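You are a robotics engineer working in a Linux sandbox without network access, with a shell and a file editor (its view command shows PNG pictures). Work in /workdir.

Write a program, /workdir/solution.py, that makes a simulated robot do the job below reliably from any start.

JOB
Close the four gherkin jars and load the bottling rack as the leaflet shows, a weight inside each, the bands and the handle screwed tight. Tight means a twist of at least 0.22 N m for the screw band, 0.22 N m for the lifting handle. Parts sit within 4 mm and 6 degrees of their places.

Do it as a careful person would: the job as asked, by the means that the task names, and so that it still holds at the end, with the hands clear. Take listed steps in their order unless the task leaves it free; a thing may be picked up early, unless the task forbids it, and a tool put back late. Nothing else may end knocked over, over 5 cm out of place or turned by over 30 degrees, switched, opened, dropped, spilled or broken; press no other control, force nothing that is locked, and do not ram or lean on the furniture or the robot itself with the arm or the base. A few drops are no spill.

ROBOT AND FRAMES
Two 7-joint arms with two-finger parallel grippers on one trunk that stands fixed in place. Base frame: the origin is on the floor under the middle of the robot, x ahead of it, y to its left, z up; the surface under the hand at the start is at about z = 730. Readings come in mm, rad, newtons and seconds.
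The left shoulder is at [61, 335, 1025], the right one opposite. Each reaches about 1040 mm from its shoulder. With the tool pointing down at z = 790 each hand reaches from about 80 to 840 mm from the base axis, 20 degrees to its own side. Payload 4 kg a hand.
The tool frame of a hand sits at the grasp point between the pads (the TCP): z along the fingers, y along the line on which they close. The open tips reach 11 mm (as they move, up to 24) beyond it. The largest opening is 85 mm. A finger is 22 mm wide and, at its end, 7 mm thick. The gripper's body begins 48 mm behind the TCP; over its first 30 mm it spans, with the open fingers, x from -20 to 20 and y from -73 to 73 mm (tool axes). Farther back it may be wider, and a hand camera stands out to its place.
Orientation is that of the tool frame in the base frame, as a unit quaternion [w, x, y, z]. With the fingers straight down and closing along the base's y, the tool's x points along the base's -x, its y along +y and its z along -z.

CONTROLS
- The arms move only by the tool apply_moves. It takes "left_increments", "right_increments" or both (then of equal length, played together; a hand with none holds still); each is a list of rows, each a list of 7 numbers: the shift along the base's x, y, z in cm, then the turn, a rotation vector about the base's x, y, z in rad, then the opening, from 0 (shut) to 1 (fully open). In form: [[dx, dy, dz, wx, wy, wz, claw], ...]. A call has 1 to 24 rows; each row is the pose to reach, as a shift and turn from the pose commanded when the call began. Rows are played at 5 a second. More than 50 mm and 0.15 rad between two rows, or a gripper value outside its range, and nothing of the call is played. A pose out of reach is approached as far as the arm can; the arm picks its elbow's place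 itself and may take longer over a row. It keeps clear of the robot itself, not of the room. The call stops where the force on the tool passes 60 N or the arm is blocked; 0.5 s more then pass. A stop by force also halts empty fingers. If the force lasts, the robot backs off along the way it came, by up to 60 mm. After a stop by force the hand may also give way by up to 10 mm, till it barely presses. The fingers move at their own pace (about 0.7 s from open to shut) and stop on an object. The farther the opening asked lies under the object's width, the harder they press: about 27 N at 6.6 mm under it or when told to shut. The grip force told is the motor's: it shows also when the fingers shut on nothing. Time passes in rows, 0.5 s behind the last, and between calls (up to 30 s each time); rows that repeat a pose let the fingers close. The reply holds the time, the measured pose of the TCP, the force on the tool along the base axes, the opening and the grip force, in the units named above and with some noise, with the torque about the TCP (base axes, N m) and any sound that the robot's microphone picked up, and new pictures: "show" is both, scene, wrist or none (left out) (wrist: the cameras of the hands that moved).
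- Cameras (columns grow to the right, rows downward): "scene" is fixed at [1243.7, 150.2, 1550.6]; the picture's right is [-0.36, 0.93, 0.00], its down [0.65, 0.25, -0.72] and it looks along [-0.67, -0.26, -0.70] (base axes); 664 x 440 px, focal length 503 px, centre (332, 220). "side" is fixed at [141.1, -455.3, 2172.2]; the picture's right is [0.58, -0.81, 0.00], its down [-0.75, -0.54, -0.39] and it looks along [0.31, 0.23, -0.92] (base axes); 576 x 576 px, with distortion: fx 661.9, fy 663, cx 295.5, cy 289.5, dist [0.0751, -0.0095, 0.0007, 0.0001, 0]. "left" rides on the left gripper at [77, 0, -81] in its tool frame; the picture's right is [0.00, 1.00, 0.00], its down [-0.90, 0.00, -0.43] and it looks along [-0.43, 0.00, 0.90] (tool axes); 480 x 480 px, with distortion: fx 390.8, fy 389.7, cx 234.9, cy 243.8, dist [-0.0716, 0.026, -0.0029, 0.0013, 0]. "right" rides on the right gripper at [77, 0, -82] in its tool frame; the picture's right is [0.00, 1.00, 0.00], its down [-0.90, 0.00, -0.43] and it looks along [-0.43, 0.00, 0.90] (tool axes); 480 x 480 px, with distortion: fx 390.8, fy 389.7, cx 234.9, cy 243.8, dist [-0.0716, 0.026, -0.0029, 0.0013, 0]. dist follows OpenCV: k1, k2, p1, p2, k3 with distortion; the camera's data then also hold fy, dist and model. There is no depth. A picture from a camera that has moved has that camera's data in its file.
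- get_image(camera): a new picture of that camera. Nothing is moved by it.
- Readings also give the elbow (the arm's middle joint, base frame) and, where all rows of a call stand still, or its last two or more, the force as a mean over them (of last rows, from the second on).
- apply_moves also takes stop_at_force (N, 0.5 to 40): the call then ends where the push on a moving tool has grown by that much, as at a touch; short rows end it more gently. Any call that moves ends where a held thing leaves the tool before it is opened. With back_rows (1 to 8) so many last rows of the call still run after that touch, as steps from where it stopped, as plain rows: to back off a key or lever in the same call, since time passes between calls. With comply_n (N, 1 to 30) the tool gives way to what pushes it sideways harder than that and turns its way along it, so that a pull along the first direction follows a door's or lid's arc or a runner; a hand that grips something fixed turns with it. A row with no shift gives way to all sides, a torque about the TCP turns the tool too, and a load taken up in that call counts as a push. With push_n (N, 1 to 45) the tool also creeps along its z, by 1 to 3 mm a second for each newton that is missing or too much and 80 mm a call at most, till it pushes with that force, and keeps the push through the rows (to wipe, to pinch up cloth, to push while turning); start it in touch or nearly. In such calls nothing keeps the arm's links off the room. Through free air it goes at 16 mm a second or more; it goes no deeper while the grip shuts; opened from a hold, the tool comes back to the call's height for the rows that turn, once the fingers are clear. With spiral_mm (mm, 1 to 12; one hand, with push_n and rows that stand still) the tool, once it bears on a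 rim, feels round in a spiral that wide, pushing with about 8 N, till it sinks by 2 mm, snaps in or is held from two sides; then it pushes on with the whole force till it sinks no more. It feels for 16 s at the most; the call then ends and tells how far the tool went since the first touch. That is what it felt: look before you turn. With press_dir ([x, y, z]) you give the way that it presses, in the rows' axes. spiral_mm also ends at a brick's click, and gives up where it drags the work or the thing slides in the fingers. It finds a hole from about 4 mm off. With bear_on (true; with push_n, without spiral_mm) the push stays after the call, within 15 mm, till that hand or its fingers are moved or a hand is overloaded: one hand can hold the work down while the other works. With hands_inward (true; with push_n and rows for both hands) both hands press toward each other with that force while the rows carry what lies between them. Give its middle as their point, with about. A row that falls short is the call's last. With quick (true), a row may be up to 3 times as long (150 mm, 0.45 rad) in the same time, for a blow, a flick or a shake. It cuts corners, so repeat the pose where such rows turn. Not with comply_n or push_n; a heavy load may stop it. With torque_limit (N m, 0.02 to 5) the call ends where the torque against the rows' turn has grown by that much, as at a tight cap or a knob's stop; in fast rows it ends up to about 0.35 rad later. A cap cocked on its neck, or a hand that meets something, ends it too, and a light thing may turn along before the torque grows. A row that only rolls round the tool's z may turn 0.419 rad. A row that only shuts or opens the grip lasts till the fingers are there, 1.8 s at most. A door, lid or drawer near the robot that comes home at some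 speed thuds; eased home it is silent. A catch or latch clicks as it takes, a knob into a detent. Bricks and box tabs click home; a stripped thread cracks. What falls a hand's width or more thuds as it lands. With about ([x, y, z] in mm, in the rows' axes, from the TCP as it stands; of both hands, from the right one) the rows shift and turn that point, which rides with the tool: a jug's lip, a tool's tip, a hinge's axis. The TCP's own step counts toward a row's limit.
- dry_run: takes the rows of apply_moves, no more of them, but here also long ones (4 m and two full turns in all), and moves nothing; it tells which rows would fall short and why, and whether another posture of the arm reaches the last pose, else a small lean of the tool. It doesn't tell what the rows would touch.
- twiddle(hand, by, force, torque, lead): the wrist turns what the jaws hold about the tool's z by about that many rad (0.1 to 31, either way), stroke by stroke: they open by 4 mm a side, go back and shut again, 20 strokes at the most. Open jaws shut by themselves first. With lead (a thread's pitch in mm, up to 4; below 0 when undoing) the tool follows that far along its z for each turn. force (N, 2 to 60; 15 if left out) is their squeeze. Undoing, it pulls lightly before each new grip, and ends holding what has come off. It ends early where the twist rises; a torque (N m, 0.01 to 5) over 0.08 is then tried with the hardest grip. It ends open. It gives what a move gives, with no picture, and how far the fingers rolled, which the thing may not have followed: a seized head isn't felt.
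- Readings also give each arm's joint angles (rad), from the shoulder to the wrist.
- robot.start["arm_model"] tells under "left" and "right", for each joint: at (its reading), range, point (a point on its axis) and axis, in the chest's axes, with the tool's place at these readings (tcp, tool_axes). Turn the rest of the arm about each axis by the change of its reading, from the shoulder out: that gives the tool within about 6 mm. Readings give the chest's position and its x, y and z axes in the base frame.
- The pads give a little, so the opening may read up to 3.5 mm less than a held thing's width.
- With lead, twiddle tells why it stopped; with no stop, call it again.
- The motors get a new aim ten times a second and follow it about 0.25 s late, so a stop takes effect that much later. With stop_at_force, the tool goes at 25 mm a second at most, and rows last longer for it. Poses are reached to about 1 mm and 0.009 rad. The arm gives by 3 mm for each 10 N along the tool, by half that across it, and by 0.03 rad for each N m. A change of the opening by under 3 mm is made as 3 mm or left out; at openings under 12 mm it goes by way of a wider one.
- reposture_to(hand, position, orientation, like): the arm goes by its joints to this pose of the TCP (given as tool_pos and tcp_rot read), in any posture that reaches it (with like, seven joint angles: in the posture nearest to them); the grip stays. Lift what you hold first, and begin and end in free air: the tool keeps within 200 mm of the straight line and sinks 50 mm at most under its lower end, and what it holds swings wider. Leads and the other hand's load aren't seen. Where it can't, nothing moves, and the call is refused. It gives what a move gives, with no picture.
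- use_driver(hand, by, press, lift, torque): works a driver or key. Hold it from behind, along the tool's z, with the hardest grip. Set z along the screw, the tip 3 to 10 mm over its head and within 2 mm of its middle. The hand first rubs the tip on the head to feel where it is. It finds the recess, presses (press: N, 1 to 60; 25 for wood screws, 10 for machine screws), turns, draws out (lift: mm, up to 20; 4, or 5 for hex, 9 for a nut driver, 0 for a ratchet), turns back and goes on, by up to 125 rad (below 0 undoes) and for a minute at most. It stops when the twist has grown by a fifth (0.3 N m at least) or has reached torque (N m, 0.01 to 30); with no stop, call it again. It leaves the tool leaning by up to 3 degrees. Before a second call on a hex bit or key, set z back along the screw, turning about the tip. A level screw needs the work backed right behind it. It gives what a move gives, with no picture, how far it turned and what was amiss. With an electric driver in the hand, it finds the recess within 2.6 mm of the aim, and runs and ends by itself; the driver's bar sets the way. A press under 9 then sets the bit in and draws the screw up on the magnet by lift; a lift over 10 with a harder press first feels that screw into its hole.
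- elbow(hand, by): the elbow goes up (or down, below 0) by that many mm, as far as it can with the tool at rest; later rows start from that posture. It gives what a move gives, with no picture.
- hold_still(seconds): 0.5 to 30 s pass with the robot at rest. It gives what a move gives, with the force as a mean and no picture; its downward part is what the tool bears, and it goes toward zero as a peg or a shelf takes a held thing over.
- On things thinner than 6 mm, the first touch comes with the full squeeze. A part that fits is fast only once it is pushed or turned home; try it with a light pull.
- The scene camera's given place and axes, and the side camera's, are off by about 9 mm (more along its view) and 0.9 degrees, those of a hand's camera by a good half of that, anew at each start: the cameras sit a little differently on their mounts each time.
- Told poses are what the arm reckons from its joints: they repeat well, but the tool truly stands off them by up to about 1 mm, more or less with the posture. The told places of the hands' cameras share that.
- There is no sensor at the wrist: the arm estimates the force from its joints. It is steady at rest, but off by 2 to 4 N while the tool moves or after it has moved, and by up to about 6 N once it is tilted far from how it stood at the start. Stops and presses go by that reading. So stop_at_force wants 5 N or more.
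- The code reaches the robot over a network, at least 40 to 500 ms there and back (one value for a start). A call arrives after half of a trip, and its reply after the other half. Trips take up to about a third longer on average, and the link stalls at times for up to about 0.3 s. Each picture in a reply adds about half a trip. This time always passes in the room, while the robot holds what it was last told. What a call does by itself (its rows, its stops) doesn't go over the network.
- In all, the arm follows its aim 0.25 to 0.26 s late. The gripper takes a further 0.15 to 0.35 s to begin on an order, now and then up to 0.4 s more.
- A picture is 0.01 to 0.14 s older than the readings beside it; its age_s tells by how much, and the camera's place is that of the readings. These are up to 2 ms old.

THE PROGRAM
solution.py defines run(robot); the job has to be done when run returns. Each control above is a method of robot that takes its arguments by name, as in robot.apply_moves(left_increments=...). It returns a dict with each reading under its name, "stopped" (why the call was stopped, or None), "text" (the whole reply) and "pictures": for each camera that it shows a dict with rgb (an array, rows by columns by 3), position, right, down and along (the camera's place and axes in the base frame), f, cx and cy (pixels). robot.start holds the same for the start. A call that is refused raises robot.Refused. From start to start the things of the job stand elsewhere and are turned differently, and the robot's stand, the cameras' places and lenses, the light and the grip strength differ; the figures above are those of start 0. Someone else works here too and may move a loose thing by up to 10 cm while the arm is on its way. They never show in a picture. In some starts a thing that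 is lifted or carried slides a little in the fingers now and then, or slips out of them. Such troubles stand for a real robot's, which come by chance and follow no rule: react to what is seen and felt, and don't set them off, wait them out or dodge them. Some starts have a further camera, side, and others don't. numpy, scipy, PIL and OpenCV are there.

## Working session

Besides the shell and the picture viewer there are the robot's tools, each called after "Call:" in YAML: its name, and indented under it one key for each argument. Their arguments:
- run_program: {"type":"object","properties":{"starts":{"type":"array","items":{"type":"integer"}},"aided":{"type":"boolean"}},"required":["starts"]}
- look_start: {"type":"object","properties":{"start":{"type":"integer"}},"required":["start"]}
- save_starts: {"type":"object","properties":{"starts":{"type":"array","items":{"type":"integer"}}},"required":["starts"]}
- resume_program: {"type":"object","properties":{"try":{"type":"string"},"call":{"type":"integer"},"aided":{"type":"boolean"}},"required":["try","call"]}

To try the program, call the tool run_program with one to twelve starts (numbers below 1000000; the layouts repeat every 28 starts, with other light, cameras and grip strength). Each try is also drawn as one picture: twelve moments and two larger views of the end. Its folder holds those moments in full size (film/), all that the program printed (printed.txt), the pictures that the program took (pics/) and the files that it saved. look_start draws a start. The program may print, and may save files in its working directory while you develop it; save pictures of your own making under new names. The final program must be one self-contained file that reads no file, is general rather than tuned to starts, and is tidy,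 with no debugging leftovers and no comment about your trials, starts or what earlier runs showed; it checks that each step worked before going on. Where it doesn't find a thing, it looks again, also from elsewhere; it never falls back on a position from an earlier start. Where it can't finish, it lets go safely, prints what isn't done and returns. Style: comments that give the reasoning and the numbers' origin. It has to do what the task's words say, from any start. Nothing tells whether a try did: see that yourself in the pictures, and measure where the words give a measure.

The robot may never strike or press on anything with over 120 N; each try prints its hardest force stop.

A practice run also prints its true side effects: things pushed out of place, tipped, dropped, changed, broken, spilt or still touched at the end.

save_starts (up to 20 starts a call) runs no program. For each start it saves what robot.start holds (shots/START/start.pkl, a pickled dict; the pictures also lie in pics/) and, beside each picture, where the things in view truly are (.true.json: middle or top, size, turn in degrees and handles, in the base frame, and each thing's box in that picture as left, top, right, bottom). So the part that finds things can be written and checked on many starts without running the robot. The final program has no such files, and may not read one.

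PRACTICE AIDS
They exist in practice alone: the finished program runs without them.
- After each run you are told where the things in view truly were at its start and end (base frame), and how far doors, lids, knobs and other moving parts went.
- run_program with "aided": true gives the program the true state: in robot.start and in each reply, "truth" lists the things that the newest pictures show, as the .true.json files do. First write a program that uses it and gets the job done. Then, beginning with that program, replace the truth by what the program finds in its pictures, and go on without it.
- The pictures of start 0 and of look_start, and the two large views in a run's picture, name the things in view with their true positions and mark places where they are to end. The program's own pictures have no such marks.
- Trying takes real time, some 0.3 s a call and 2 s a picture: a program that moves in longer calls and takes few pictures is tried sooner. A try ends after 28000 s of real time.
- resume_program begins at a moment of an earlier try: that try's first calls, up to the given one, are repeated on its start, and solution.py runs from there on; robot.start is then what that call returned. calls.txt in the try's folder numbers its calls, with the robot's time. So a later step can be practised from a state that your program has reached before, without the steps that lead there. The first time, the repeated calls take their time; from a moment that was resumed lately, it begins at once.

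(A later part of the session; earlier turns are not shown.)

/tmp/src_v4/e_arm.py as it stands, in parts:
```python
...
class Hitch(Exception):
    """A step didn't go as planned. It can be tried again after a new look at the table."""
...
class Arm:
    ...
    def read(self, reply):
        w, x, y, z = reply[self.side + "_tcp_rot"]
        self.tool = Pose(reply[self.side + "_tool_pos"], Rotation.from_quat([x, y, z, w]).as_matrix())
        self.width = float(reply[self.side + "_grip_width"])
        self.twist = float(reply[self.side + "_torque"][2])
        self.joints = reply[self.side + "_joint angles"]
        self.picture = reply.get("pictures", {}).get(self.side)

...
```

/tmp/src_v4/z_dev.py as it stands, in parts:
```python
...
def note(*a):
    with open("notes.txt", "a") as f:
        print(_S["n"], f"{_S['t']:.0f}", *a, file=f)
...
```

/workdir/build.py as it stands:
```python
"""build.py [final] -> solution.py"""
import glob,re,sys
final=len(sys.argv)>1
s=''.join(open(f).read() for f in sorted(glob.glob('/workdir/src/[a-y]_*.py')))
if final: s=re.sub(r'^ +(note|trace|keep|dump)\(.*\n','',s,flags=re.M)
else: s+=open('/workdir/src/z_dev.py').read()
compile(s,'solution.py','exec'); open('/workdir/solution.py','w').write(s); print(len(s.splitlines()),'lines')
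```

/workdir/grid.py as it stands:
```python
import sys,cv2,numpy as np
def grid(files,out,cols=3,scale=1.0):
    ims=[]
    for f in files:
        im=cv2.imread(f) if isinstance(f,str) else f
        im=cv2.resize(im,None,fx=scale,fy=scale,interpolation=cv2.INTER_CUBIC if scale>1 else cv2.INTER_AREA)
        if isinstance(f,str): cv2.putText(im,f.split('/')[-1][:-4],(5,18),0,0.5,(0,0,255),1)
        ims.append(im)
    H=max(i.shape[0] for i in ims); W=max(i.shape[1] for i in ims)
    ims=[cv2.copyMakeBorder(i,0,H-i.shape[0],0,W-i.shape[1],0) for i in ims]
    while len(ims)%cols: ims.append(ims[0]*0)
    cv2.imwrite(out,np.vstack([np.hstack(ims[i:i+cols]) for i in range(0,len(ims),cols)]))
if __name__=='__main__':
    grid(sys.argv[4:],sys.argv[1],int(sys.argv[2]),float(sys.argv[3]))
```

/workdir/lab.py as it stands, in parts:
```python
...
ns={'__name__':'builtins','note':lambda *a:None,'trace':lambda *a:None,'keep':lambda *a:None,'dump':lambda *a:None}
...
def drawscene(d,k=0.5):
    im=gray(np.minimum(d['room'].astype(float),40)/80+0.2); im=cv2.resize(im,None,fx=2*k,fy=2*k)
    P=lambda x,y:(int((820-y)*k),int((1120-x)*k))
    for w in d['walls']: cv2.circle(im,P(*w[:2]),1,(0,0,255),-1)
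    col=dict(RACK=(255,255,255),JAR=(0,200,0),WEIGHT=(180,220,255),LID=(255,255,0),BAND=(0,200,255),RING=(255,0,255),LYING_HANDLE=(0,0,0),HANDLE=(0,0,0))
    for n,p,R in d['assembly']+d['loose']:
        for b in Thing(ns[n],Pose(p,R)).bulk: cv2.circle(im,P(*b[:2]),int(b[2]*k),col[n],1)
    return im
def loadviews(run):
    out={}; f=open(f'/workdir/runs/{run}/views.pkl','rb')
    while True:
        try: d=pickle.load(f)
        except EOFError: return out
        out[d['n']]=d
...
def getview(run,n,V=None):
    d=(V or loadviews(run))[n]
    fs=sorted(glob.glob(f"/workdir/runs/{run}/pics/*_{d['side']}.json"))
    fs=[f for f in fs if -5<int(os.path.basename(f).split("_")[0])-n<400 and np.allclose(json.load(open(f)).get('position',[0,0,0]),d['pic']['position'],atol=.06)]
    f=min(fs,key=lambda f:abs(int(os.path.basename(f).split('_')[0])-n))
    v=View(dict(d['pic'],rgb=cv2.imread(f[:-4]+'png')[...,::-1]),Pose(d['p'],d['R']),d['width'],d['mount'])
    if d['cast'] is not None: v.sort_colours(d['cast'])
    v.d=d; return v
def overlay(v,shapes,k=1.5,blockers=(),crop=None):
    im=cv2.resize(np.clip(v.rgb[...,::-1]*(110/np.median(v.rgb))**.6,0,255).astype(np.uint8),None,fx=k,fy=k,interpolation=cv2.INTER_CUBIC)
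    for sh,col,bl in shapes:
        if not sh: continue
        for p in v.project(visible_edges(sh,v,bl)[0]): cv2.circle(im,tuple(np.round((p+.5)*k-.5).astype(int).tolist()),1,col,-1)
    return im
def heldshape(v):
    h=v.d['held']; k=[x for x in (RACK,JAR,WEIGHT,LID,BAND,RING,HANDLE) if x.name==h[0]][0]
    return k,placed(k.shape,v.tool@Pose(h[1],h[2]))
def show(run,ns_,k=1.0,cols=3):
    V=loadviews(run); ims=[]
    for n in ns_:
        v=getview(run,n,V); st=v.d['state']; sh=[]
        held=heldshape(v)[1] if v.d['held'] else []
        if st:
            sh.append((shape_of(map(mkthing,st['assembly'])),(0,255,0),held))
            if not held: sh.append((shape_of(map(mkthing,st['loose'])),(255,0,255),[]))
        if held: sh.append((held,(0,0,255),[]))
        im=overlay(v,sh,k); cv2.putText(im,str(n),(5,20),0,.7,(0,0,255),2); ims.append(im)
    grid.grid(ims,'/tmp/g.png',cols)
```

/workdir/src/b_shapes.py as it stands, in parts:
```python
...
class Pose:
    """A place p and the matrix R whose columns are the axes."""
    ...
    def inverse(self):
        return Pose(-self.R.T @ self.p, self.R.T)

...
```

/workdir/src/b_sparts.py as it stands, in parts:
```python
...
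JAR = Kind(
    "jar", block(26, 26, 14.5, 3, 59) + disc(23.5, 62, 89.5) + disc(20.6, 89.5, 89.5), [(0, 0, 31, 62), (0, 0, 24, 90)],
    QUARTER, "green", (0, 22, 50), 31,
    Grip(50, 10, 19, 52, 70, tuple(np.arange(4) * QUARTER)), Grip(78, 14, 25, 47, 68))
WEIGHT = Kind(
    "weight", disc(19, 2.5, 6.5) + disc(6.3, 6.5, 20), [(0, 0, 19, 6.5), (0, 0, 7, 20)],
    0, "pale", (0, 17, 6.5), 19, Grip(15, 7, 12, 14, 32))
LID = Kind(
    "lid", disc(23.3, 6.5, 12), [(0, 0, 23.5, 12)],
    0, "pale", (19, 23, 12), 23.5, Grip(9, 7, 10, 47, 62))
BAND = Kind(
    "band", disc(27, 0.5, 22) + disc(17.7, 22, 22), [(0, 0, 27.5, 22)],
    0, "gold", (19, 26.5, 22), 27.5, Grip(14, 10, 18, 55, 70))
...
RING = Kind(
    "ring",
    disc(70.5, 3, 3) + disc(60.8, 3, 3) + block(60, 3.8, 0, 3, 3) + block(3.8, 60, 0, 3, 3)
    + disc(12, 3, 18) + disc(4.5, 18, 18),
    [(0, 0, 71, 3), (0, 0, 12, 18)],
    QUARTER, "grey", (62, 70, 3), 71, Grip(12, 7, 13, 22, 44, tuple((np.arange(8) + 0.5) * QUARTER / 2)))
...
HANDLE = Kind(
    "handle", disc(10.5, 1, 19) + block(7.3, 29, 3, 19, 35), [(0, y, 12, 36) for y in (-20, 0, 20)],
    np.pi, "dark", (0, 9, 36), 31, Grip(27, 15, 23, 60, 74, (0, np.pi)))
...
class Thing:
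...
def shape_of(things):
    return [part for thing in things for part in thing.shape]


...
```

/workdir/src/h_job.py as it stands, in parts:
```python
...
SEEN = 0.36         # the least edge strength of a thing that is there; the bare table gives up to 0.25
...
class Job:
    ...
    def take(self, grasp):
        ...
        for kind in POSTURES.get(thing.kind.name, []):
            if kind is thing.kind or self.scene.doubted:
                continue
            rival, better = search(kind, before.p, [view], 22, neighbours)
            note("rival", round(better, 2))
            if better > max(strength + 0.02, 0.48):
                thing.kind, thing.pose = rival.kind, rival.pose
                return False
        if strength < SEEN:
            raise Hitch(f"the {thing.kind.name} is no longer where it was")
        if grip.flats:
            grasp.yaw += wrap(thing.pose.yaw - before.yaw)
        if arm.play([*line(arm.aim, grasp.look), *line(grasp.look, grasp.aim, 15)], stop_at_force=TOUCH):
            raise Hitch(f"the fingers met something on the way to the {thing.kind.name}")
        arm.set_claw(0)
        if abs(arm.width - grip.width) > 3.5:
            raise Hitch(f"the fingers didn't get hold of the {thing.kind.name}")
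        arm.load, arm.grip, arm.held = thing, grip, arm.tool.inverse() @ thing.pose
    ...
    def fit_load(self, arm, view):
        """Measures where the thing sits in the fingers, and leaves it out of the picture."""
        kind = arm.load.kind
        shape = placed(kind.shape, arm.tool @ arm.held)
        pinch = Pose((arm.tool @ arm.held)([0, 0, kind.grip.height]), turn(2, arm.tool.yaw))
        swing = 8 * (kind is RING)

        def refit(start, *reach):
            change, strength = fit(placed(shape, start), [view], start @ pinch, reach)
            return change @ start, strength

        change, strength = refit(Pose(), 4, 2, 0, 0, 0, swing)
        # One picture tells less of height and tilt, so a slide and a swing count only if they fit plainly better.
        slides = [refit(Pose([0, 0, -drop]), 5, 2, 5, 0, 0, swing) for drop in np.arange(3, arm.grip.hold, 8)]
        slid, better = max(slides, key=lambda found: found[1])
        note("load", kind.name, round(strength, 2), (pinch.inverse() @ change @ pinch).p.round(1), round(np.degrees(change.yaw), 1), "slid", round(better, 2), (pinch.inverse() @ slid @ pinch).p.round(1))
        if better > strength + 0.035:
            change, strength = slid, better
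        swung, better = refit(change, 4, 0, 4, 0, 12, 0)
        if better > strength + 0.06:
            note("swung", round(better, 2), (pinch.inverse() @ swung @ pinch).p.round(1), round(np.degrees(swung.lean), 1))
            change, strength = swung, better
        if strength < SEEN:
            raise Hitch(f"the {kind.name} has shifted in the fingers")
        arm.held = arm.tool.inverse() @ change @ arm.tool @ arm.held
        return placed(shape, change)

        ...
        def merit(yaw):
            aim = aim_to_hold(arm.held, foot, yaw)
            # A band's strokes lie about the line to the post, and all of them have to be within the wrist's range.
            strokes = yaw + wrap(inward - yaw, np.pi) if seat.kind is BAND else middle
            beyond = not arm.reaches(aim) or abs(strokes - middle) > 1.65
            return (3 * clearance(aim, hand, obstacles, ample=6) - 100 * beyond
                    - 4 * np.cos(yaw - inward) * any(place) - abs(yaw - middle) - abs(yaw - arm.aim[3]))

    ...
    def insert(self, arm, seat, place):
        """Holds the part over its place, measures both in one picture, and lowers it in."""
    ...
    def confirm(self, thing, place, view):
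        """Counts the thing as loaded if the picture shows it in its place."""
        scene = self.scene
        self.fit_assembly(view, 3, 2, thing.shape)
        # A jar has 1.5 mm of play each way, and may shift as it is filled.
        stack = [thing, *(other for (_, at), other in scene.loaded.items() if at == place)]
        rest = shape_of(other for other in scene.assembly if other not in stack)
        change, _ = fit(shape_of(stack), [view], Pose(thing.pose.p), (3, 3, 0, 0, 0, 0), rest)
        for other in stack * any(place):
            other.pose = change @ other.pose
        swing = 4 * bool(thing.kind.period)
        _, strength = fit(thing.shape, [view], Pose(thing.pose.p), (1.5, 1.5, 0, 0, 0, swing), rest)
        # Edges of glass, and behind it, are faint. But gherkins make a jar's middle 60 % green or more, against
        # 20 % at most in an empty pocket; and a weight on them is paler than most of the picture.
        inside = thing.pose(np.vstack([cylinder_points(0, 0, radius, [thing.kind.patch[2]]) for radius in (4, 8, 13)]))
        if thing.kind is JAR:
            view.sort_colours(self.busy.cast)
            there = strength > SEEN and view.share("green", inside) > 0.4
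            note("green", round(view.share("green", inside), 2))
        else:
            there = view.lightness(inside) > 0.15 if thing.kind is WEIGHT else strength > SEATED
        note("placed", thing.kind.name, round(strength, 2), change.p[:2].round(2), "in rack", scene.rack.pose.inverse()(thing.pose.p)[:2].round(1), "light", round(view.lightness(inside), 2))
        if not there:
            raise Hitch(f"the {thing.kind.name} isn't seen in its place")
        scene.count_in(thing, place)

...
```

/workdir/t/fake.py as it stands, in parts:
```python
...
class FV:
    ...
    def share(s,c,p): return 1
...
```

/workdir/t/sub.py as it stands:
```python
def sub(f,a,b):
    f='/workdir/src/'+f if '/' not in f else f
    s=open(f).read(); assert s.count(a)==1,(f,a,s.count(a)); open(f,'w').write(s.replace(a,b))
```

```bash
cd /workdir && export PYTHONPATH=$PYTHONPATH:/workdir; cat > /tmp/h.py <<'E'
from lab import *
ims=[]
for s in (108,102,103):
    run=f'024_start{s}'; V=loadviews(run); ks=sorted(V)
    hs=[k for k in ks if V[k]['held'] and V[k]['held'][0]=='handle'][-1:]
    for n in hs+[ks[-1]]:
        v=getview(run,n,V); st=v.d['state']
        sh=[(shape_of(map(mkthing,st['assembly'][-2:])),(0,255,0),[])] if not v.d['held'] else [(heldshape(v)[1],(0,0,255),[])]
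        im=overlay(v,sh,1.3); cv2.putText(im,f'{s} {n}',(5,20),0,.7,(0,0,255),2); ims.append(im)
grid.grid(ims[::2]+ims[1::2],'/tmp/g.png',3)
E
python3 /tmp/h.py
```

```text
(no output)
```

View /tmp/g.png

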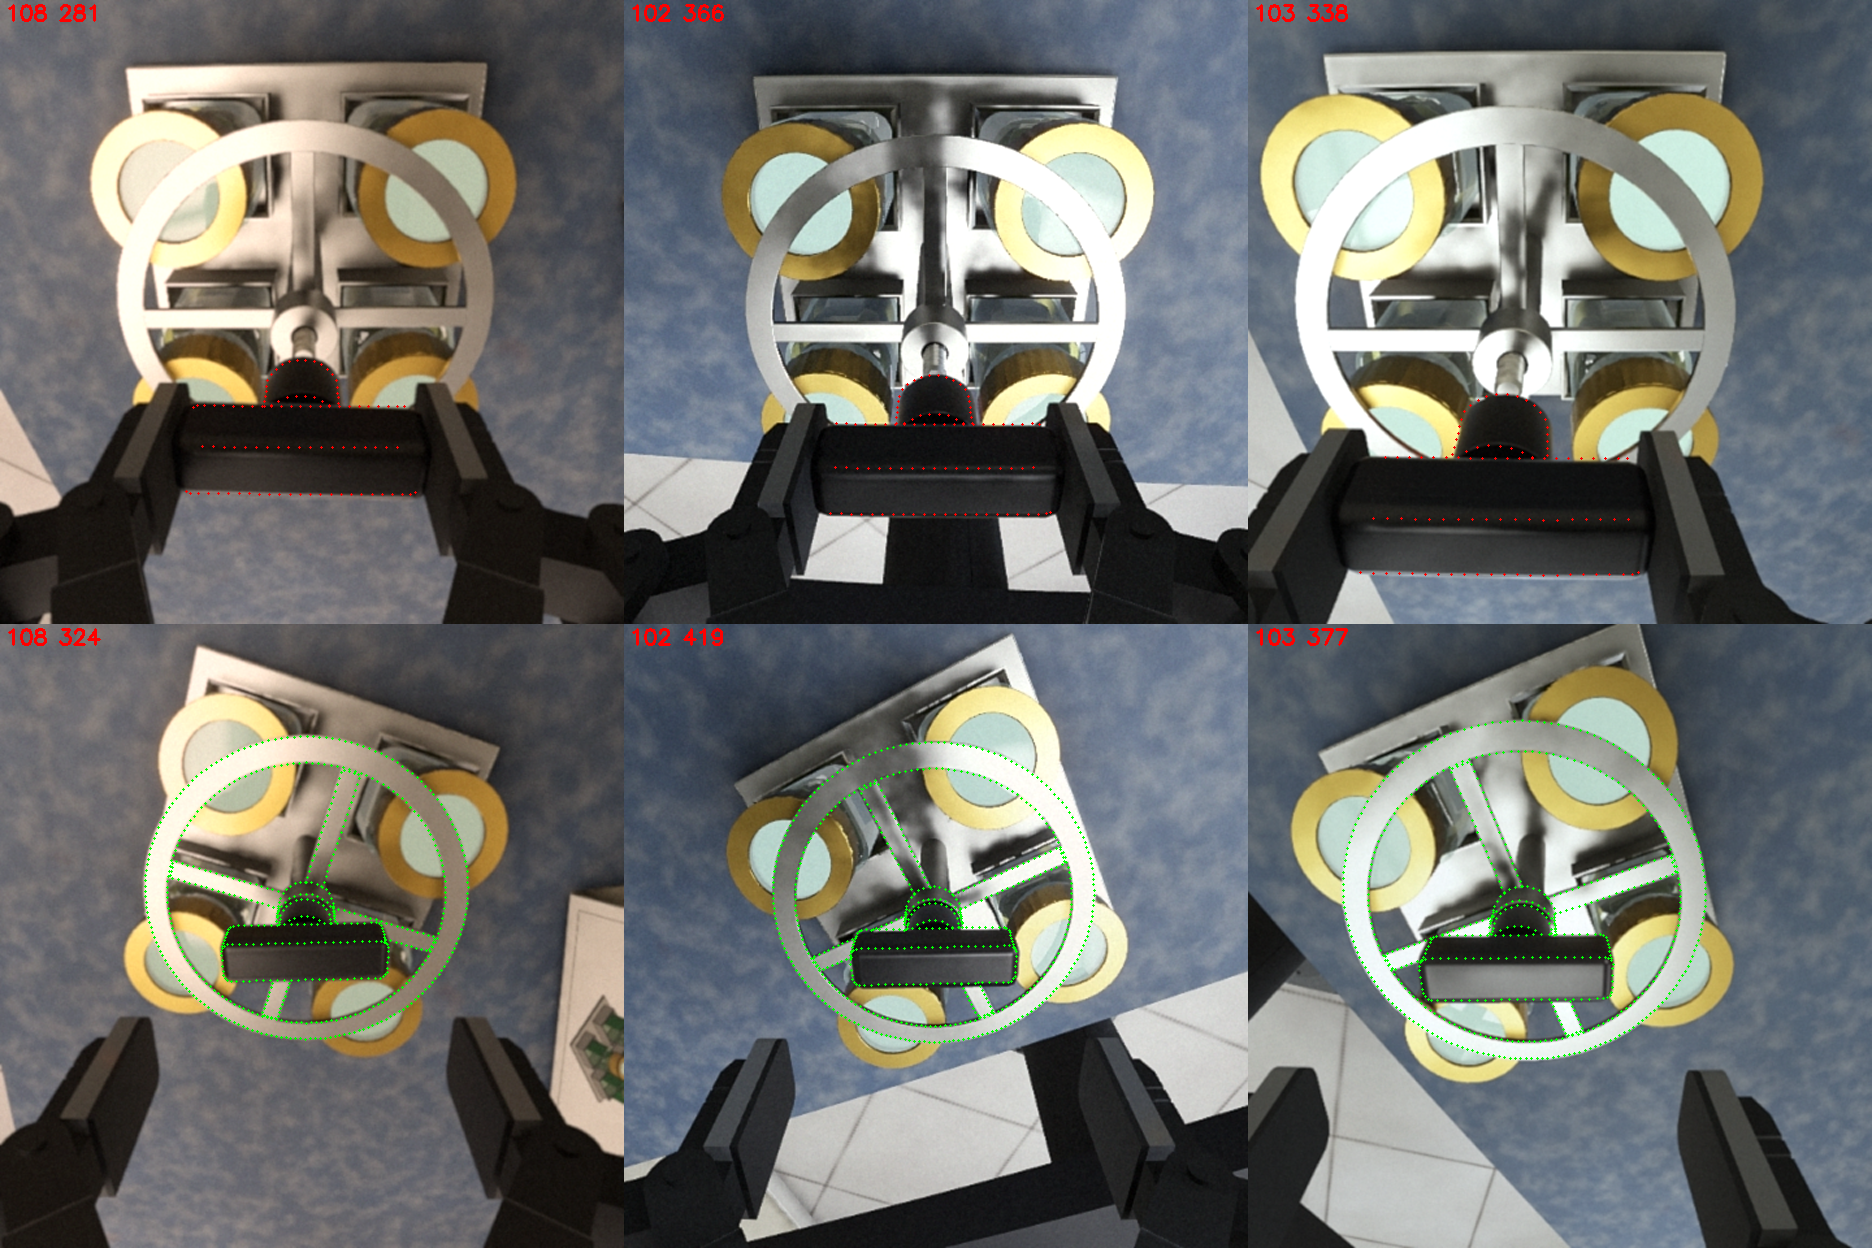

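```bash
cd /workdir && cat > /tmp/s.py <<'E'
import glob,re,numpy as np
for d in sorted(glob.glob('/workdir/runs/02[014]*'))+sorted(glob.glob('/workdir/runs/01[6-9]*')):
    try: L=open(d+'/notes.txt').read().splitlines()
    except: continue
    for i,l in enumerate(L):
        w=l.split()
        if len(w)>3 and w[2]=='load' and 'slid' in w:
            a,b=float(w[4]),float(w[w.index('slid')+1])
            v=[np.array(x.split(),float) for x in re.findall(r'\[(.*?)\]',l)]
            if b>a+0.03 or abs(v[0][0])>2:
                nxt=[x for x in L[i+1:i+4] if ' insert ' in x]
                print(d[-12:],w[0],w[3],a,v[0][:2],b,v[1],'proud',nxt[0].split()[-1] if nxt else None, '| %.3f'%((b-.02*abs(v[1][0]))-(a-.02*abs(v[0][0]))))
E
python3 /tmp/s.py
```

```text
020_start100 74 jar 0.47 [ 0.3 -0.4] 0.51 [ 0.1 -0.3  1.1] proud 0.8 | 0.044
020_start103 340 band 0.55 [ 2.2 -0. ] 0.72 [0.4 0.1 1.9] proud 17.6 | 0.206
020_start103 368 band 0.67 [-0.1 -0.5] 0.72 [-1.  -0.2  1. ] proud 17.5 | 0.032
020_start103 402 band 0.66 [ 1.1 -0.3] 0.72 [ 0.1 -0.3  1.1] proud 17.1 | 0.080
020_start103 434 band 0.64 [ 1.3 -0.1] 0.73 [0.2 0.1 1.2] proud 17.1 | 0.112
020_start103 498 band 0.68 [ 1.1 -0.1] 0.72 [ 0.2 -0.   0.9] proud 17.4 | 0.058
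020_start103 530 band 0.57 [1.8 0.2] 0.72 [0.2 0.3 1.7] proud 17.6 | 0.182
020_start103 562 band 0.65 [ 0.7 -0.3] 0.72 [-0.3 -0.1  1.2] proud 17.3 | 0.078
020_start103 564 band 0.65 [ 1.1 -0.1] 0.72 [0.2 0.1 1. ] proud 17.3 | 0.088
020_start103 596 band 0.67 [ 0.2 -0.4] 0.72 [-0.6 -0.3  0.9] proud 17.7 | 0.042
020_start103 626 band 0.61 [0.7 0.1] 0.72 [-0.3  0.3  1.4] proud 17.4 | 0.118
020_start103 658 band 0.68 [ 0.3 -0.3] 0.73 [-0.8 -0.2  1. ] proud 17.5 | 0.040
020_start103 690 band 0.66 [ 1.  -0.1] 0.72 [-0.1  0.1  1.2] proud 17.8 | 0.078
020_start103 722 band 0.59 [ 0.9 -0.5] 0.72 [-0.4 -0.3  1.5] proud 17.3 | 0.140
020_start103 786 band 0.67 [ 0.3 -0.3] 0.72 [-0.7 -0.2  1.1] proud 17.6 | 0.042
020_start103 818 band 0.67 [0.6 0.5] 0.71 [-0.3  0.7  0.9] proud 17.4 | 0.046
020_start103 852 band 0.64 [0.7 0.3] 0.72 [-0.3  0.5  1.2] proud 17.2 | 0.088
020_start103 882 band 0.69 [ 0.3 -0.1] 0.73 [-0.4 -0.   0.7] proud 17.2 | 0.038
020_start103 914 band 0.65 [1.3 0.1] 0.72 [0.1 0.2 1.1] proud 17.1 | 0.094
020_start103 948 band 0.63 [0.7 0.3] 0.72 [-0.5  0.4  1.3] proud 17.4 | 0.094
020_start103 1010 band 0.49 [0.6 0.1] 0.59 [-1.3  0.4  1.9] proud 17.1 | 0.086
020_start103 1044 band 0.67 [ 0.7 -0.3] 0.73 [-0.3 -0.1  1.1] proud 17.4 | 0.068
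020_start103 1074 band 0.59 [ 1.5 -0.1] 0.71 [-0.1 -0.   1.6] proud 17.6 | 0.148
020_start103 1106 band 0.66 [ 0.7 -0.1] 0.72 [-0.2  0.1  1.1] proud 17.5 | 0.070
020_start106 59 jar 0.45 [ 1.1 -0.2] 0.55 [ 2.3 -0.1 -3.8] proud -0.8 | 0.076
020_start106 322 band 0.7 [ 0.7 -0.3] 0.74 [-0.1 -0.2  1.3] proud 17.2 | 0.052
020_start106 354 band 0.7 [0.2 0. ] 0.74 [-0.5 -0.2  1.1] proud 17.6 | 0.034
020_start106 450 band 0.72 [0.1 0.2] 0.76 [-1.1  0.2  1.1] proud 17.7 | 0.020
020_start106 548 band 0.72 [ 0.3 -0.3] 0.76 [-0.2 -0.4  1. ] proud 17.4 | 0.042
020_start106 578 band 0.7 [0.5 0.2] 0.75 [-0.3  0.1  1.1] proud 17.4 | 0.054
020_start106 738 band 0.7 [0.6 0.1] 0.75 [-0.3 -0.   1.3] proud 17.6 | 0.056
020_start106 804 band 0.7 [0.3 0.1] 0.74 [-0.6  0.   1.2] proud 17.7 | 0.034
020_start108 124 lid 0.72 [2.1 1.7] 0.72 [1.6 1.4 0.8] proud 1.0 | 0.010
020_start108 196 band 0.7 [ 1.9 -0.4] 0.77 [ 0.5 -0.3  2.2] proud 0.6 | 0.098
020_start108 278 handle 0.45 [-4.6 -1.2] 0.6 [  6.1  -0.  -15.6] proud -4.8 | 0.120
021_start102 60 jar 0.42 [-2.1 -0.4] 0.56 [ 0.2 -1.1 -5. ] proud 0.7 | 0.178
021_start102 75 jar 0.39 [-2.6  0.9] 0.51 [-0.1 -0.1 -4. ] proud 0.3 | 0.170
021_start102 89 jar 0.37 [-3.7  0.9] 0.47 [-0.6 -0.3 -6.3] proud 1.0 | 0.162
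021_start106 52 jar 0.39 [-1.9  1. ] 0.54 [ 0.4  0.6 -6.6] proud None | 0.180
/021_start35 95 jar 0.43 [-1.7 -0.9] 0.54 [-0.4 -1.  -2.8] proud -0.1 | 0.136
024_start102 111 jar 0.41 [-1.5  0.1] 0.48 [-0.5 -0.1 -1.6] proud 1.0 | 0.090
024_start102 126 weight 0.48 [-4.3  0.3] 0.62 [ 0.   0.8 -7.6] proud 0.5 | 0.226
024_start102 366 handle 0.69 [1.1 0.8] 0.73 [-1.5  0.9  2.8] proud 2.1 | 0.032
024_start106 94 weight 0.61 [-0.5 -1.2] 0.65 [ 0.9 -0.9 -2.5] proud -0.4 | 0.032
024_start108 66 jar 0.4 [-1.8 -1. ] 0.53 [ 0.2  0.6 -4.7] proud 0.5 | 0.162
024_start108 279 handle 0.57 [-0.3 -0.1] 0.62 [ 2.8 -0.1 -3.9] proud 4.6 | 0.000
/017_start17 101 jar 0.58 [0.06 0.07] 0.62 [ 0.4 -0.  -0.9] proud -0.2 | 0.033
s/017_start2 66 jar 0.43 [ 2.7  -2.97] 0.41 [ 2.5 -0.  -1.2] proud 4.1 | -0.016
s/017_start2 200 lid 0.51 [4.3  1.53] 0.55 [-5.1  0.   6.1] proud 3.3 | 0.024
s/017_start2 202 lid 0.54 [ 0.46 -1.12] 0.7 [-3.9  0.   3.6] proud -0.3 | 0.091
s/017_start2 328 band 0.74 [ 1.08 -0.6 ] 0.78 [-1.6 -0.   2.4] proud 3.2 | 0.030
s/017_start2 330 band 0.74 [ 0.58 -0.09] 0.78 [-0.9  0.   1.4] proud 3.2 | 0.034
/017_start25 278 jar 0.39 [-3.38  0.21] 0.48 [1.7 0.  3.5] proud None | 0.124
/017_start29 98 jar 0.43 [ 0.06 -0.77] 0.46 [-4.9  0.   3.5] proud 0.5 | -0.067
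/017_start29 183 band 0.74 [-0.28  0.6 ] 0.79 [ 0.8 -0.  -1.3] proud 0.3 | 0.040
/017_start29 321 handle 0.72 [-1.1   1.56] 0.76 [ 0.5  0.  -1.2] proud -0.7 | 0.052
/017_start42 82 jar 0.37 [-3.08  1.17] 0.38 [-1.9 -0.   4.9] proud None | 0.034
/017_start42 148 jar 0.41 [2.54 0.62] 0.48 [-3.9  0.   3. ] proud 38.3 | 0.043
/018_start17 128 jar 0.47 [-1.7  0. ] 0.53 [-0.8 -0.1 -1.9] proud 1.6 | 0.078
s/018_start2 100 jar 0.41 [-3.9  0.1] 0.53 [-0.5  1.1 -5.8] proud -0.3 | 0.188
/018_start42 75 jar 0.45 [-3.   0.3] 0.7 [-0.4 -1.  -6.5] proud 0.3 | 0.302
```

```bash
cd /workdir && python3 - <<'E'
import sys,re; sys.path.insert(0,'t')
from sub import sub
s=open('src/h_job.py').read()
a=s.index("        change, strength = refit(Pose(), 4, 2, 0, 0, 0, swing)"); b=s.index("        if strength < SEEN:\n            raise Hitch(f\"the {kind.name} has shifted")
s=s[:a]+'''        def merit(found):
            """A shift along the line of sight hardly shows; but parts slide down the pads, not across them."""
            return found[1] - 0.02 * abs((pinch.inverse() @ found[0] @ pinch).p[0])

        best = refit(Pose(), 4, 2, 0, 0, 0, swing)
        # One picture tells less of height and tilt, so a slide and a swing count only if they fit plainly better.
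        slid = max((refit(Pose([0, 0, -drop]), 3, 2, 5, 0, 0, swing) for drop in np.arange(3, arm.grip.hold, 8)),
                   key=merit)
        note("load", kind.name, round(best[1], 2), (pinch.inverse() @ best[0] @ pinch).p.round(1), round(np.degrees(best[0].yaw), 1), "slid", round(slid[1], 2), (pinch.inverse() @ slid[0] @ pinch).p.round(1), merit(slid) > merit(best) + 0.045)
        if merit(slid) > merit(best) + 0.045:
            best = slid
        swung = refit(best[0], 4, 0, 4, 0, 12, 0)
        change, strength = swung if merit(swung) > merit(best) + 0.06 else best
        note("swung", round(swung[1], 2), (pinch.inverse() @ swung[0] @ pinch).p.round(1), round(np.degrees(swung[0].lean), 1)) if change is swung[0] else None
'''+s[b:]
open('src/h_job.py','w').write(s)
sub('h_job.py','''        # Edges of glass, and behind it, are faint. But gherkins make a jar's middle 60 % green or more, against
        # 20 % at most in an empty pocket; and a weight on them is paler than most of the picture.
''','''        # Edges of glass, and behind it, are faint. But gherkins make half of a jar's middle green or more, against
        # a fifth at most in an empty pocket; and a weight on them is paler than most of the picture.
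''')
sub('h_job.py','view.share("green", inside) > 0.4','view.share("green", inside) > 0.35')
E
cat > t/ev_load.py <<'E'
from lab import *
import types
KINDS={k.name:k for k in (JAR,WEIGHT,LID,BAND,RING,HANDLE)}
def ev(run):
    V=loadviews(run); L=[l.split() for l in open(f'runs/{run}/notes.txt')]
    for w in L:
        if w[2]!='load' or int(w[0]) not in V or not V[int(w[0])]['held']: continue
        n=int(w[0]); v=getview(run,n,V); h=v.d['held']; k=KINDS[h[0]]
        arm=types.SimpleNamespace(load=Thing(k,Pose()),tool=v.tool,held=Pose(h[1],h[2]),grip=k.grip); out=[]
        ns['note']=lambda *a:out.append(a)
        try: Job.fit_load(None,arm,v)
        except Hitch as e: out.append(('HITCH',))
        if out[0][-1] or len(out)>1: print(run,n,*[' '.join(map(str,o[1:] if o[0]=='load' else o)) for o in out],flush=True)
for r in sys.argv[1:]: ev(r)
E
export PYTHONPATH=$PYTHONPATH:/workdir; (python3 t/ev_load.py 024_start102 024_start106 024_start108 020_start108 021_start102 018_start42 > /tmp/a.txt & python3 t/ev_load.py 024_start103 024_start104 024_start35 021_start106 021_start35 020_start100 018_start2 017_start2 > /tmp/b.txt; wait); cat /tmp/a.txt /tmp/b.txt | sed 's/  */ /g'
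```

```text
024_start102 111 jar 0.41 [-1.5 0.1 0. ] 0.0 slid 0.48 [-0.5 -0.1 -1.6] True
024_start102 126 weight 0.48 [-4.3 0.3 0. ] 0.0 slid 0.62 [-0. 0.6 -7.5] True
024_start102 366 handle 0.69 [1.1 0.8 0. ] -0.0 slid 0.73 [-0.6 0.8 1.9] True
024_start108 66 jar 0.4 [-1.8 -1. 0. ] 0.0 slid 0.53 [ 0.4 0.6 -4.9] True
024_start108 88 weight 0.55 [-1.5 1.2 -0. ] 0.0 slid 0.58 [-0.6 1. -1.6] True
020_start108 196 band 0.7 [ 1.9 -0.4 0. ] 0.0 slid 0.77 [ 0.6 -0.4 2.1] True
020_start108 278 handle 0.45 [-4.6 -1.2 0. ] 0.0 slid 0.53 [ 0.3 2.4 -7.2] True
021_start102 60 jar 0.42 [-2.1 -0.4 0. ] 0.0 slid 0.56 [ 0.2 -1.2 -5. ] True
021_start102 75 jar 0.39 [-2.6 0.9 0. ] -0.0 slid 0.51 [-0.2 0. -3.9] True
021_start102 89 jar 0.37 [-3.7 0.9 0. ] -0.0 slid 0.47 [-0.6 -0.4 -6.3] True
018_start42 75 jar 0.45 [-3. 0.3 0. ] 0.0 slid 0.69 [-0.2 -1.1 -6.6] True
021_start106 52 jar 0.39 [-1.9 1. 0. ] 0.0 slid 0.54 [ 0.6 0.6 -6.8] True
021_start35 95 jar 0.43 [-1.7 -0.9 0. ] -0.0 slid 0.54 [-0.2 -0.9 -2.9] True
018_start2 100 jar 0.41 [-3.9 0.1 0. ] 0.0 slid 0.53 [-0.4 1. -5.9] True
017_start2 66 jar 0.43 [-1.4 0.4 -0. ] -0.0 slid 0.54 [ 0.3 0.7 -5.3] True
017_start2 200 lid 0.51 [-4.2 1.6 0. ] 0.0 slid 0.69 [-1.3 0.3 -3.5] True
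017_start2 202 lid 0.54 [-0.3 -1.1 0. ] 0.0 slid 0.7 [ 3.4 -1. -3.5] True
017_start2 328 band 0.74 [-1.1 -0.6 0. ] -0.0 slid 0.78 [ 0.3 -0.5 -2.2] True
```

```bash
cd /workdir && python3 build.py final && python3 t/lint.py; python3 build.py; export PYTHONPATH=$PYTHONPATH:/workdir; python3 t/fake.py 1; df -h /workdir | tail -1
```

```text
1725 lines
1779 lines
1 ok 2s rows 3124 calls 373 [800. -82.] [570.   0.] jR0* hR0* jL0* RACKR24 RACKR12 RACKR12 RACKR0 jL24* wL35* hR0* hR50*
/dev/vda        252G  3.9G   78G   5% /
```

Call:
run_program:
  starts: [1008,1013,1016,1018,1019,1023,1024]

```text
start 1008: the program ran to its end; ended at 1061 s after 341 calls; force stops 0; side effects: none; picture: runs/025_start1008/film.png
truly, at the start (base frame, mm): bottling rack middle [519.0, -120.0, 799.0], turned 88.0 degrees; square gherkin jar middle [624.0, 374.0, 775.0], turned 163.0 degrees; pickle weight middle [395.0, 230.0, 740.0], turned -73.0 degrees; glass lid middle [352.0, 307.0, 736.0], turned 178.0 degrees; square gherkin jar middle [724.0, -77.0, 775.0], turned -79.0 degrees; pickle weight middle [362.0, 110.0, 740.0], turned -123.0 degrees; glass lid middle [524.0, 294.0, 736.0], turned -13.0 degrees; square gherkin jar middle [742.0, 59.0, 775.0], turned -74.0 degrees; pickle weight middle [382.0, -16.0, 740.0], turned -157.0 degrees; glass lid middle [438.0, 68.0, 736.0], turned 91.0 degrees; square gherkin jar middle [817.0, 188.0, 775.0], turned 109.0 degrees; pickle weight middle [693.0, 287.0, 740.0], turned -150.0 degrees; glass lid middle [614.0, 252.0, 736.0], turned -89.0 degrees; hold-down ring middle [432.0, -439.0, 739.0], turned 166.0 degrees; screw band middle [372.0, -103.0, 741.0], turned -4.0 degrees; screw band middle [692.0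, -289.0, 741.0], turned 37.0 degrees
truly, at the end (base frame, mm): bottling rack middle [506.0, -85.0, 799.0], turned 80.0 degrees; square gherkin jar middle [561.0, -48.0, 782.0], turned 80.0 degrees; pickle weight middle [468.0, -33.0, 809.0], turned -98.0 degrees; glass lid middle [451.0, -123.0, 827.0], turned 132.0 degrees; square gherkin jar middle [545.0, -141.0, 782.0], turned -9.0 degrees; pickle weight middle [450.0, -124.0, 809.0], turned -83.0 degrees; glass lid middle [562.0, -48.0, 827.0], turned -127.0 degrees; square gherkin jar middle [469.0, -32.0, 782.0], turned -99.0 degrees; pickle weight middle [561.0, -49.0, 809.0], turned 115.0 degrees; glass lid middle [468.0, -32.0, 827.0], turned 87.0 degrees; square gherkin jar middle [452.0, -123.0, 782.0], turned 81.0 degrees; pickle weight middle [545.0, -141.0, 809.0], turned -79.0 degrees; glass lid middle [545.0, -141.0, 827.0], turned -10.0 degrees; hold-down ring middle [507.0, -85.0, 845.0], turned 170.0 degrees; screw band middle [469.0, -32.0, 824.0], turned 76.0 degrees; screw band middle [561.0, -48.0, 824.0], turned -121.0 degrees
The rack is loaded, with the bands and the handle tight.

start 1013: the program ran to its end; ended at 1053 s after 357 calls; force stops 0; side effects: none; picture: runs/025_start1013/film.png
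truly, at the start (base frame, mm): bottling rack middle [588.0, -89.0, 799.0], turned -103.0 degrees; square gherkin jar middle [669.0, 82.0, 775.0], turned -84.0 degrees; pickle weight middle [385.0, 140.0, 740.0], turned 167.0 degrees; glass lid middle [444.0, 235.0, 736.0], turned -39.0 degrees; square gherkin jar middle [852.0, -32.0, 775.0], turned -10.0 degrees; pickle weight middle [547.0, 449.0, 740.0], turned -59.0 degrees; glass lid middle [606.0, 176.0, 736.0], turned -23.0 degrees; square gherkin jar middle [501.0, 81.0, 775.0], turned -59.0 degrees; pickle weight middle [708.0, 192.0, 740.0], turned -105.0 degrees; glass lid middle [516.0, 341.0, 736.0], turned 89.0 degrees; square gherkin jar middle [596.0, 88.0, 775.0], turned 1.0 degrees; pickle weight middle [540.0, 258.0, 740.0], turned 5.0 degrees; glass lid middle [812.0, 191.0, 736.0], turned 155.0 degrees; hold-down ring middle [467.0, -296.0, 739.0], turned 82.0 degrees; screw band middle [759.0, 20.0, 741.0], turned 151.0 degrees; screw band middle [651.0, -295.0, 741.0], turned 32.0 degrees
truly, at the end (base frame, mm): bottling rack middle [511.0, -80.0, 799.0], turned -102.0 degrees; square gherkin jar middle [547.0, -135.0, 782.0], turned -102.0 degrees; pickle weight middle [475.0, -22.0, 809.0], turned 71.0 degrees; glass lid middle [475.0, -22.0, 827.0], turned -69.0 degrees; square gherkin jar middle [455.0, -116.0, 782.0], turned -12.0 degrees; pickle weight middle [455.0, -115.0, 809.0], turned -55.0 degrees; glass lid middle [547.0, -135.0, 827.0], turned 57.0 degrees; square gherkin jar middle [475.0, -23.0, 782.0], turned -103.0 degrees; pickle weight middle [547.0, -134.0, 809.0], turned -27.0 degrees; glass lid middle [567.0, -44.0, 827.0], turned -25.0 degrees; square gherkin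 jar middle [566.0, -44.0, 782.0], turned -12.0 degrees; pickle weight middle [567.0, -44.0, 809.0], turned -99.0 degrees; glass lid middle [455.0, -116.0, 827.0], turned 172.0 degrees; hold-down ring middle [511.0, -80.0, 845.0], turned 77.0 degrees; screw band middle [566.0, -44.0, 824.0], turned -42.0 degrees; screw band middle [455.0, -116.0, 824.0], turned -161.0 degrees
The rack is loaded, with the bands and the handle tight.

start 1016: the program ran to its end; ended at 1087 s after 372 calls; force stops 0; side effects: none; picture: runs/025_start1016/film.png
truly, at the start (base frame, mm): bottling rack middle [602.0, 55.0, 799.0], turned -86.0 degrees; square gherkin jar middle [608.0, 517.0, 775.0], turned 145.0 degrees; pickle weight middle [762.0, 171.0, 740.0], turned 61.0 degrees; glass lid middle [556.0, 257.0, 736.0], turned -88.0 degrees; square gherkin jar middle [437.0, 213.0, 775.0], turned -78.0 degrees; pickle weight middle [504.0, 373.0, 740.0], turned -45.0 degrees; glass lid middle [703.0, 375.0, 736.0], turned 128.0 degrees; square gherkin jar middle [835.0, 504.0, 775.0], turned -66.0 degrees; pickle weight middle [595.0, 355.0, 740.0], turned 2.0 degrees; glass lid middle [424.0, 467.0, 736.0], turned -68.0 degrees; square gherkin jar middle [777.0, 294.0, 775.0], turned 110.0 degrees; pickle weight middle [410.0, 302.0, 740.0], turned 141.0 degrees; glass lid middle [640.0, 265.0, 736.0], turned 155.0 degrees; hold-down ring middle [466.0, -315.0, 739.0], turned -37.0 degrees; screw band middle [443.0, -79.0, 741.0], turned -14.0 degrees; screw band middle [777.0, 85.0, 741.0], turned 9.0 degrees
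truly, at the end (base frame, mm): bottling rack middle [521.0, 60.0, 799.0], turned -84.0 degrees; square gherkin jar middle [562.0, 112.0, 782.0], turned 6.0 degrees; pickle weight middle [478.0, 9.0, 809.0], turned 101.0 degrees; glass lid middle [562.0, 112.0, 827.0], turned -177.0 degrees; square gherkin jar middle [469.0, 102.0, 782.0], turned -83.0 degrees; pickle weight middle [562.0, 112.0, 809.0], turned -148.0 degrees; glass lid middle [479.0, 9.0, 827.0], turned 150.0 degrees; square gherkin jar middle [479.0, 9.0, 782.0], turned -84.0 degrees; pickle weight middle [573.0, 20.0, 809.0], turned 82.0 degrees; glass lid middle [470.0, 102.0, 827.0], turned -121.0 degrees; square gherkin jar middle [573.0, 19.0, 782.0], turned 97.0 degrees; pickle weight middle [470.0, 103.0, 809.0], turned 117.0 degrees; glass lid middle [573.0, 19.0, 827.0], turned -111.0 degrees; hold-down ring middle [522.0, 61.0, 845.0], turned 6.0 degrees; screw band middle [479.0, 9.0, 824.0], turned -71.0 degrees; screw band middle [469.0, 102.0, 824.0], turned 164.0 degrees
The rack is loaded, with the bands and the handle tight.

start 1018: the program ran to its end; ended at 928 s after 333 calls; force stops 0; side effects: none; picture: runs/025_start1018/film.png
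truly, at the start (base frame, mm): bottling rack middle [595.0, -114.0, 799.0], turned 104.0 degrees; square gherkin jar middle [661.0, 165.0, 775.0], turned 53.0 degrees; pickle weight middle [679.0, 80.0, 740.0], turned -12.0 degrees; glass lid middle [395.0, 143.0, 736.0], turned -95.0 degrees; square gherkin jar middle [856.0, 191.0, 775.0], turned -105.0 degrees; pickle weight middle [412.0, 217.0, 740.0], turned 104.0 degrees; glass lid middle [455.0, 357.0, 736.0], turned 65.0 degrees; square gherkin jar middle [722.0, 425.0, 775.0], turned 117.0 degrees; pickle weight middle [550.0, 174.0, 740.0], turned 89.0 degrees; glass lid middle [613.0, 431.0, 736.0], turned -107.0 degrees; square gherkin jar middle [633.0, 304.0, 775.0], turned -167.0 degrees; pickle weight middle [560.0, 356.0, 740.0], turned 6.0 degrees; glass lid middle [513.0, 518.0, 736.0], turned -67.0 degrees; hold-down ring middle [508.0, -355.0, 739.0], turned -138.0 degrees; screw band middle [423.0, -23.0, 741.0], turned -53.0 degrees; screw band middle [684.0, -317.0, 741.0], turned -89.0 degrees
truly, at the end (base frame, mm): bottling rack middle [560.0, -10.0, 799.0], turned 104.0 degrees; square gherkin jar middle [503.0, 25.0, 782.0], turned 15.0 degrees; pickle weight middle [525.0, -66.0, 809.0], turned 28.0 degrees; glass lid middle [502.0, 25.0, 827.0], turned -105.0 degrees; square gherkin jar middle [525.0, -68.0, 782.0], turned -76.0 degrees; pickle weight middle [501.0, 25.0, 809.0], turned 95.0 degrees; glass lid middle [593.0, 47.0, 827.0], turned -22.0 degrees; square gherkin jar middle [617.0, -44.0, 782.0], turned 104.0 degrees; pickle weight middle [616.0, -44.0, 809.0], turned -34.0 degrees; glass lid middle [525.0, -67.0, 827.0], turned -89.0 degrees; square gherkin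 jar middle [593.0, 46.0, 782.0], turned 104.0 degrees; pickle weight middle [592.0, 47.0, 809.0], turned -77.0 degrees; glass lid middle [616.0, -44.0, 827.0], turned -66.0 degrees; hold-down ring middle [560.0, -10.0, 845.0], turned -166.0 degrees; screw band middle [503.0, 25.0, 824.0], turned -119.0 degrees; screw band middle [617.0, -44.0, 824.0], turned 168.0 degrees
The rack is loaded, with the bands and the handle tight.

start 1019: the program ran to its end; ended at 1039 s after 349 calls; force stops 0; side effects: none; picture: runs/025_start1019/film.png
truly, at the start (base frame, mm): bottling rack middle [562.0, -35.0, 799.0], turned -88.0 degrees; square gherkin jar middle [607.0, 157.0, 775.0], turned 140.0 degrees; pickle weight middle [430.0, 325.0, 740.0], turned -28.0 degrees; glass lid middle [404.0, 224.0, 736.0], turned -47.0 degrees; square gherkin jar middle [754.0, -28.0, 775.0], turned -117.0 degrees; pickle weight middle [506.0, 227.0, 740.0], turned 66.0 degrees; glass lid middle [725.0, 337.0, 736.0], turned 114.0 degrees; square gherkin jar middle [736.0, 182.0, 775.0], turned -30.0 degrees; pickle weight middle [460.0, 139.0, 740.0], turned 40.0 degrees; glass lid middle [530.0, 431.0, 736.0], turned -166.0 degrees; square gherkin jar middle [606.0, 308.0, 775.0], turned 114.0 degrees; pickle weight middle [360.0, 129.0, 740.0], turned 149.0 degrees; glass lid middle [442.0, 447.0, 736.0], turned 135.0 degrees; hold-down ring middle [479.0, -277.0, 739.0], turned -77.0 degrees; screw band middle [620.0, -217.0, 741.0], turned -139.0 degrees; screw band middle [365.0, -141.0, 741.0], turned 96.0 degrees
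truly, at the end (base frame, mm): bottling rack middle [562.0, -35.0, 799.0], turned -88.0 degrees; square gherkin jar middle [514.0, 11.0, 782.0], turned -177.0 degrees; pickle weight middle [607.0, 14.0, 809.0], turned -130.0 degrees; glass lid middle [514.0, 10.0, 827.0], turned -56.0 degrees; square gherkin jar middle [517.0, -84.0, 782.0], turned -87.0 degrees; pickle weight middle [610.0, -80.0, 809.0], turned 154.0 degrees; glass lid middle [611.0, -80.0, 827.0], turned 130.0 degrees; square gherkin jar middle [611.0, -80.0, 782.0], turned 2.0 degrees; pickle weight middle [517.0, -84.0, 809.0], turned 76.0 degrees; glass lid middle [517.0, -84.0, 827.0], turned -159.0 degrees; square gherkin jar middle [607.0, 14.0, 782.0], turned 3.0 degrees; pickle weight middle [513.0, 10.0, 809.0], turned 155.0 degrees; glass lid middle [608.0, 14.0, 827.0], turned 20.0 degrees; hold-down ring middle [562.0, -35.0, 845.0], turned -87.0 degrees; screw band middle [607.0, 14.0, 824.0], turned 11.0 degrees; screw band middle [517.0, -84.0, 824.0], turned -12.0 degrees
Setback: the handle has slipped
The rack is loaded, with the bands and the handle tight.

start 1023: the program ran to its end; ended at 1179 s after 379 calls; force stops 0; side effects: none; picture: runs/025_start1023/film.png
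truly, at the start (base frame, mm): bottling rack middle [614.0, -41.0, 799.0], turned -89.0 degrees; square gherkin jar middle [755.0, 25.0, 775.0], turned 84.0 degrees; pickle weight middle [837.0, -13.0, 740.0], turned -61.0 degrees; glass lid middle [512.0, 368.0, 736.0], turned 60.0 degrees; square gherkin jar middle [869.0, 279.0, 775.0], turned 64.0 degrees; pickle weight middle [667.0, 268.0, 740.0], turned -151.0 degrees; glass lid middle [438.0, -37.0, 736.0], turned -87.0 degrees; square gherkin jar middle [610.0, 428.0, 775.0], turned 23.0 degrees; pickle weight middle [430.0, 328.0, 740.0], turned 116.0 degrees; glass lid middle [501.0, 491.0, 736.0], turned -120.0 degrees; square gherkin jar middle [577.0, 213.0, 775.0], turned -83.0 degrees; pickle weight middle [413.0, 118.0, 740.0], turned 61.0 degrees; glass lid middle [435.0, 235.0, 736.0], turned 78.0 degrees; hold-down ring middle [503.0, -484.0, 739.0], turned 132.0 degrees; screw band middle [440.0, -143.0, 741.0], turned 88.0 degrees; screw band middle [657.0, -248.0, 741.0], turned 75.0 degrees
truly, at the end (base frame, mm): bottling rack middle [572.0, -1.0, 799.0], turned -89.0 degrees; square gherkin jar middle [620.0, -47.0, 782.0], turned 91.0 degrees; pickle weight middle [618.0, -48.0, 809.0], turned 32.0 degrees; glass lid middle [618.0, 47.0, 827.0], turned -43.0 degrees; square gherkin jar middle [527.0, -49.0, 782.0], turned 2.0 degrees; pickle weight middle [616.0, 47.0, 809.0], turned 115.0 degrees; glass lid middle [619.0, -47.0, 827.0], turned 146.0 degrees; square gherkin jar middle [524.0, 45.0, 782.0], turned 1.0 degrees; pickle weight middle [525.0, 46.0, 809.0], turned 88.0 degrees; glass lid middle [527.0, -49.0, 827.0], turned -114.0 degrees; square gherkin jar middle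 [617.0, 47.0, 782.0], turned -178.0 degrees; pickle weight middle [526.0, -47.0, 809.0], turned 119.0 degrees; glass lid middle [524.0, 46.0, 827.0], turned 56.0 degrees; hold-down ring middle [571.0, -1.0, 845.0], turned -179.0 degrees; screw band middle [527.0, -49.0, 824.0], turned -39.0 degrees; screw band middle [524.0, 45.0, 824.0], turned 172.0 degrees
Setback: the jar has slipped
The rack is loaded, with the bands and the handle tight.

start 1024: the program ran to its end; ended at 940 s after 350 calls; force stops 0; side effects: none; picture: runs/025_start1024/film.png
truly, at the start (base frame, mm): bottling rack middle [588.0, -55.0, 799.0], turned -94.0 degrees; square gherkin jar middle [681.0, 258.0, 775.0], turned -22.0 degrees; pickle weight middle [354.0, 67.0, 740.0], turned 161.0 degrees; glass lid middle [430.0, 78.0, 736.0], turned -27.0 degrees; square gherkin jar middle [593.0, 201.0, 775.0], turned -102.0 degrees; pickle weight middle [525.0, 222.0, 740.0], turned 89.0 degrees; glass lid middle [436.0, 286.0, 736.0], turned 31.0 degrees; square gherkin jar middle [540.0, 331.0, 775.0], turned 165.0 degrees; pickle weight middle [727.0, -2.0, 740.0], turned 62.0 degrees; glass lid middle [427.0, -77.0, 736.0], turned -22.0 degrees; square gherkin jar middle [796.0, 357.0, 775.0], turned -57.0 degrees; pickle weight middle [580.0, 413.0, 740.0], turned -115.0 degrees; glass lid middle [457.0, 458.0, 736.0], turned -40.0 degrees; hold-down ring middle [449.0, -442.0, 739.0], turned 68.0 degrees; screw band middle [519.0, 112.0, 741.0], turned 77.0 degrees; screw band middle [408.0, -273.0, 741.0], turned -114.0 degrees
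truly, at the end (base frame, mm): bottling rack middle [554.0, -29.0, 799.0], turned -99.0 degrees; square gherkin jar middle [594.0, -83.0, 782.0], turned 82.0 degrees; pickle weight middle [515.0, 24.0, 809.0], turned 170.0 degrees; glass lid middle [500.0, -69.0, 827.0], turned -18.0 degrees; square gherkin jar middle [607.0, 10.0, 782.0], turned 173.0 degrees; pickle weight middle [608.0, 11.0, 809.0], turned -16.0 degrees; glass lid middle [515.0, 24.0, 827.0], turned 9.0 degrees; square gherkin jar middle [515.0, 25.0, 782.0], turned 172.0 degrees; pickle weight middle [593.0, -82.0, 809.0], turned 156.0 degrees; glass lid middle [593.0, -82.0, 827.0], turned 102.0 degrees; square gherkin jar middle [500.0, -69.0, 782.0], turned -98.0 degrees; pickle weight middle [500.0, -69.0, 809.0], turned -107.0 degrees; glass lid middle [608.0, 10.0, 827.0], turned -170.0 degrees; hold-down ring middle [555.0, -29.0, 845.0], turned 81.0 degrees; screw band middle [515.0, 25.0, 824.0], turned 143.0 degrees; screw band middle [500.0, -69.0, 824.0], turned 78.0 degrees
The rack is loaded, with the bands and the handle tight.
```

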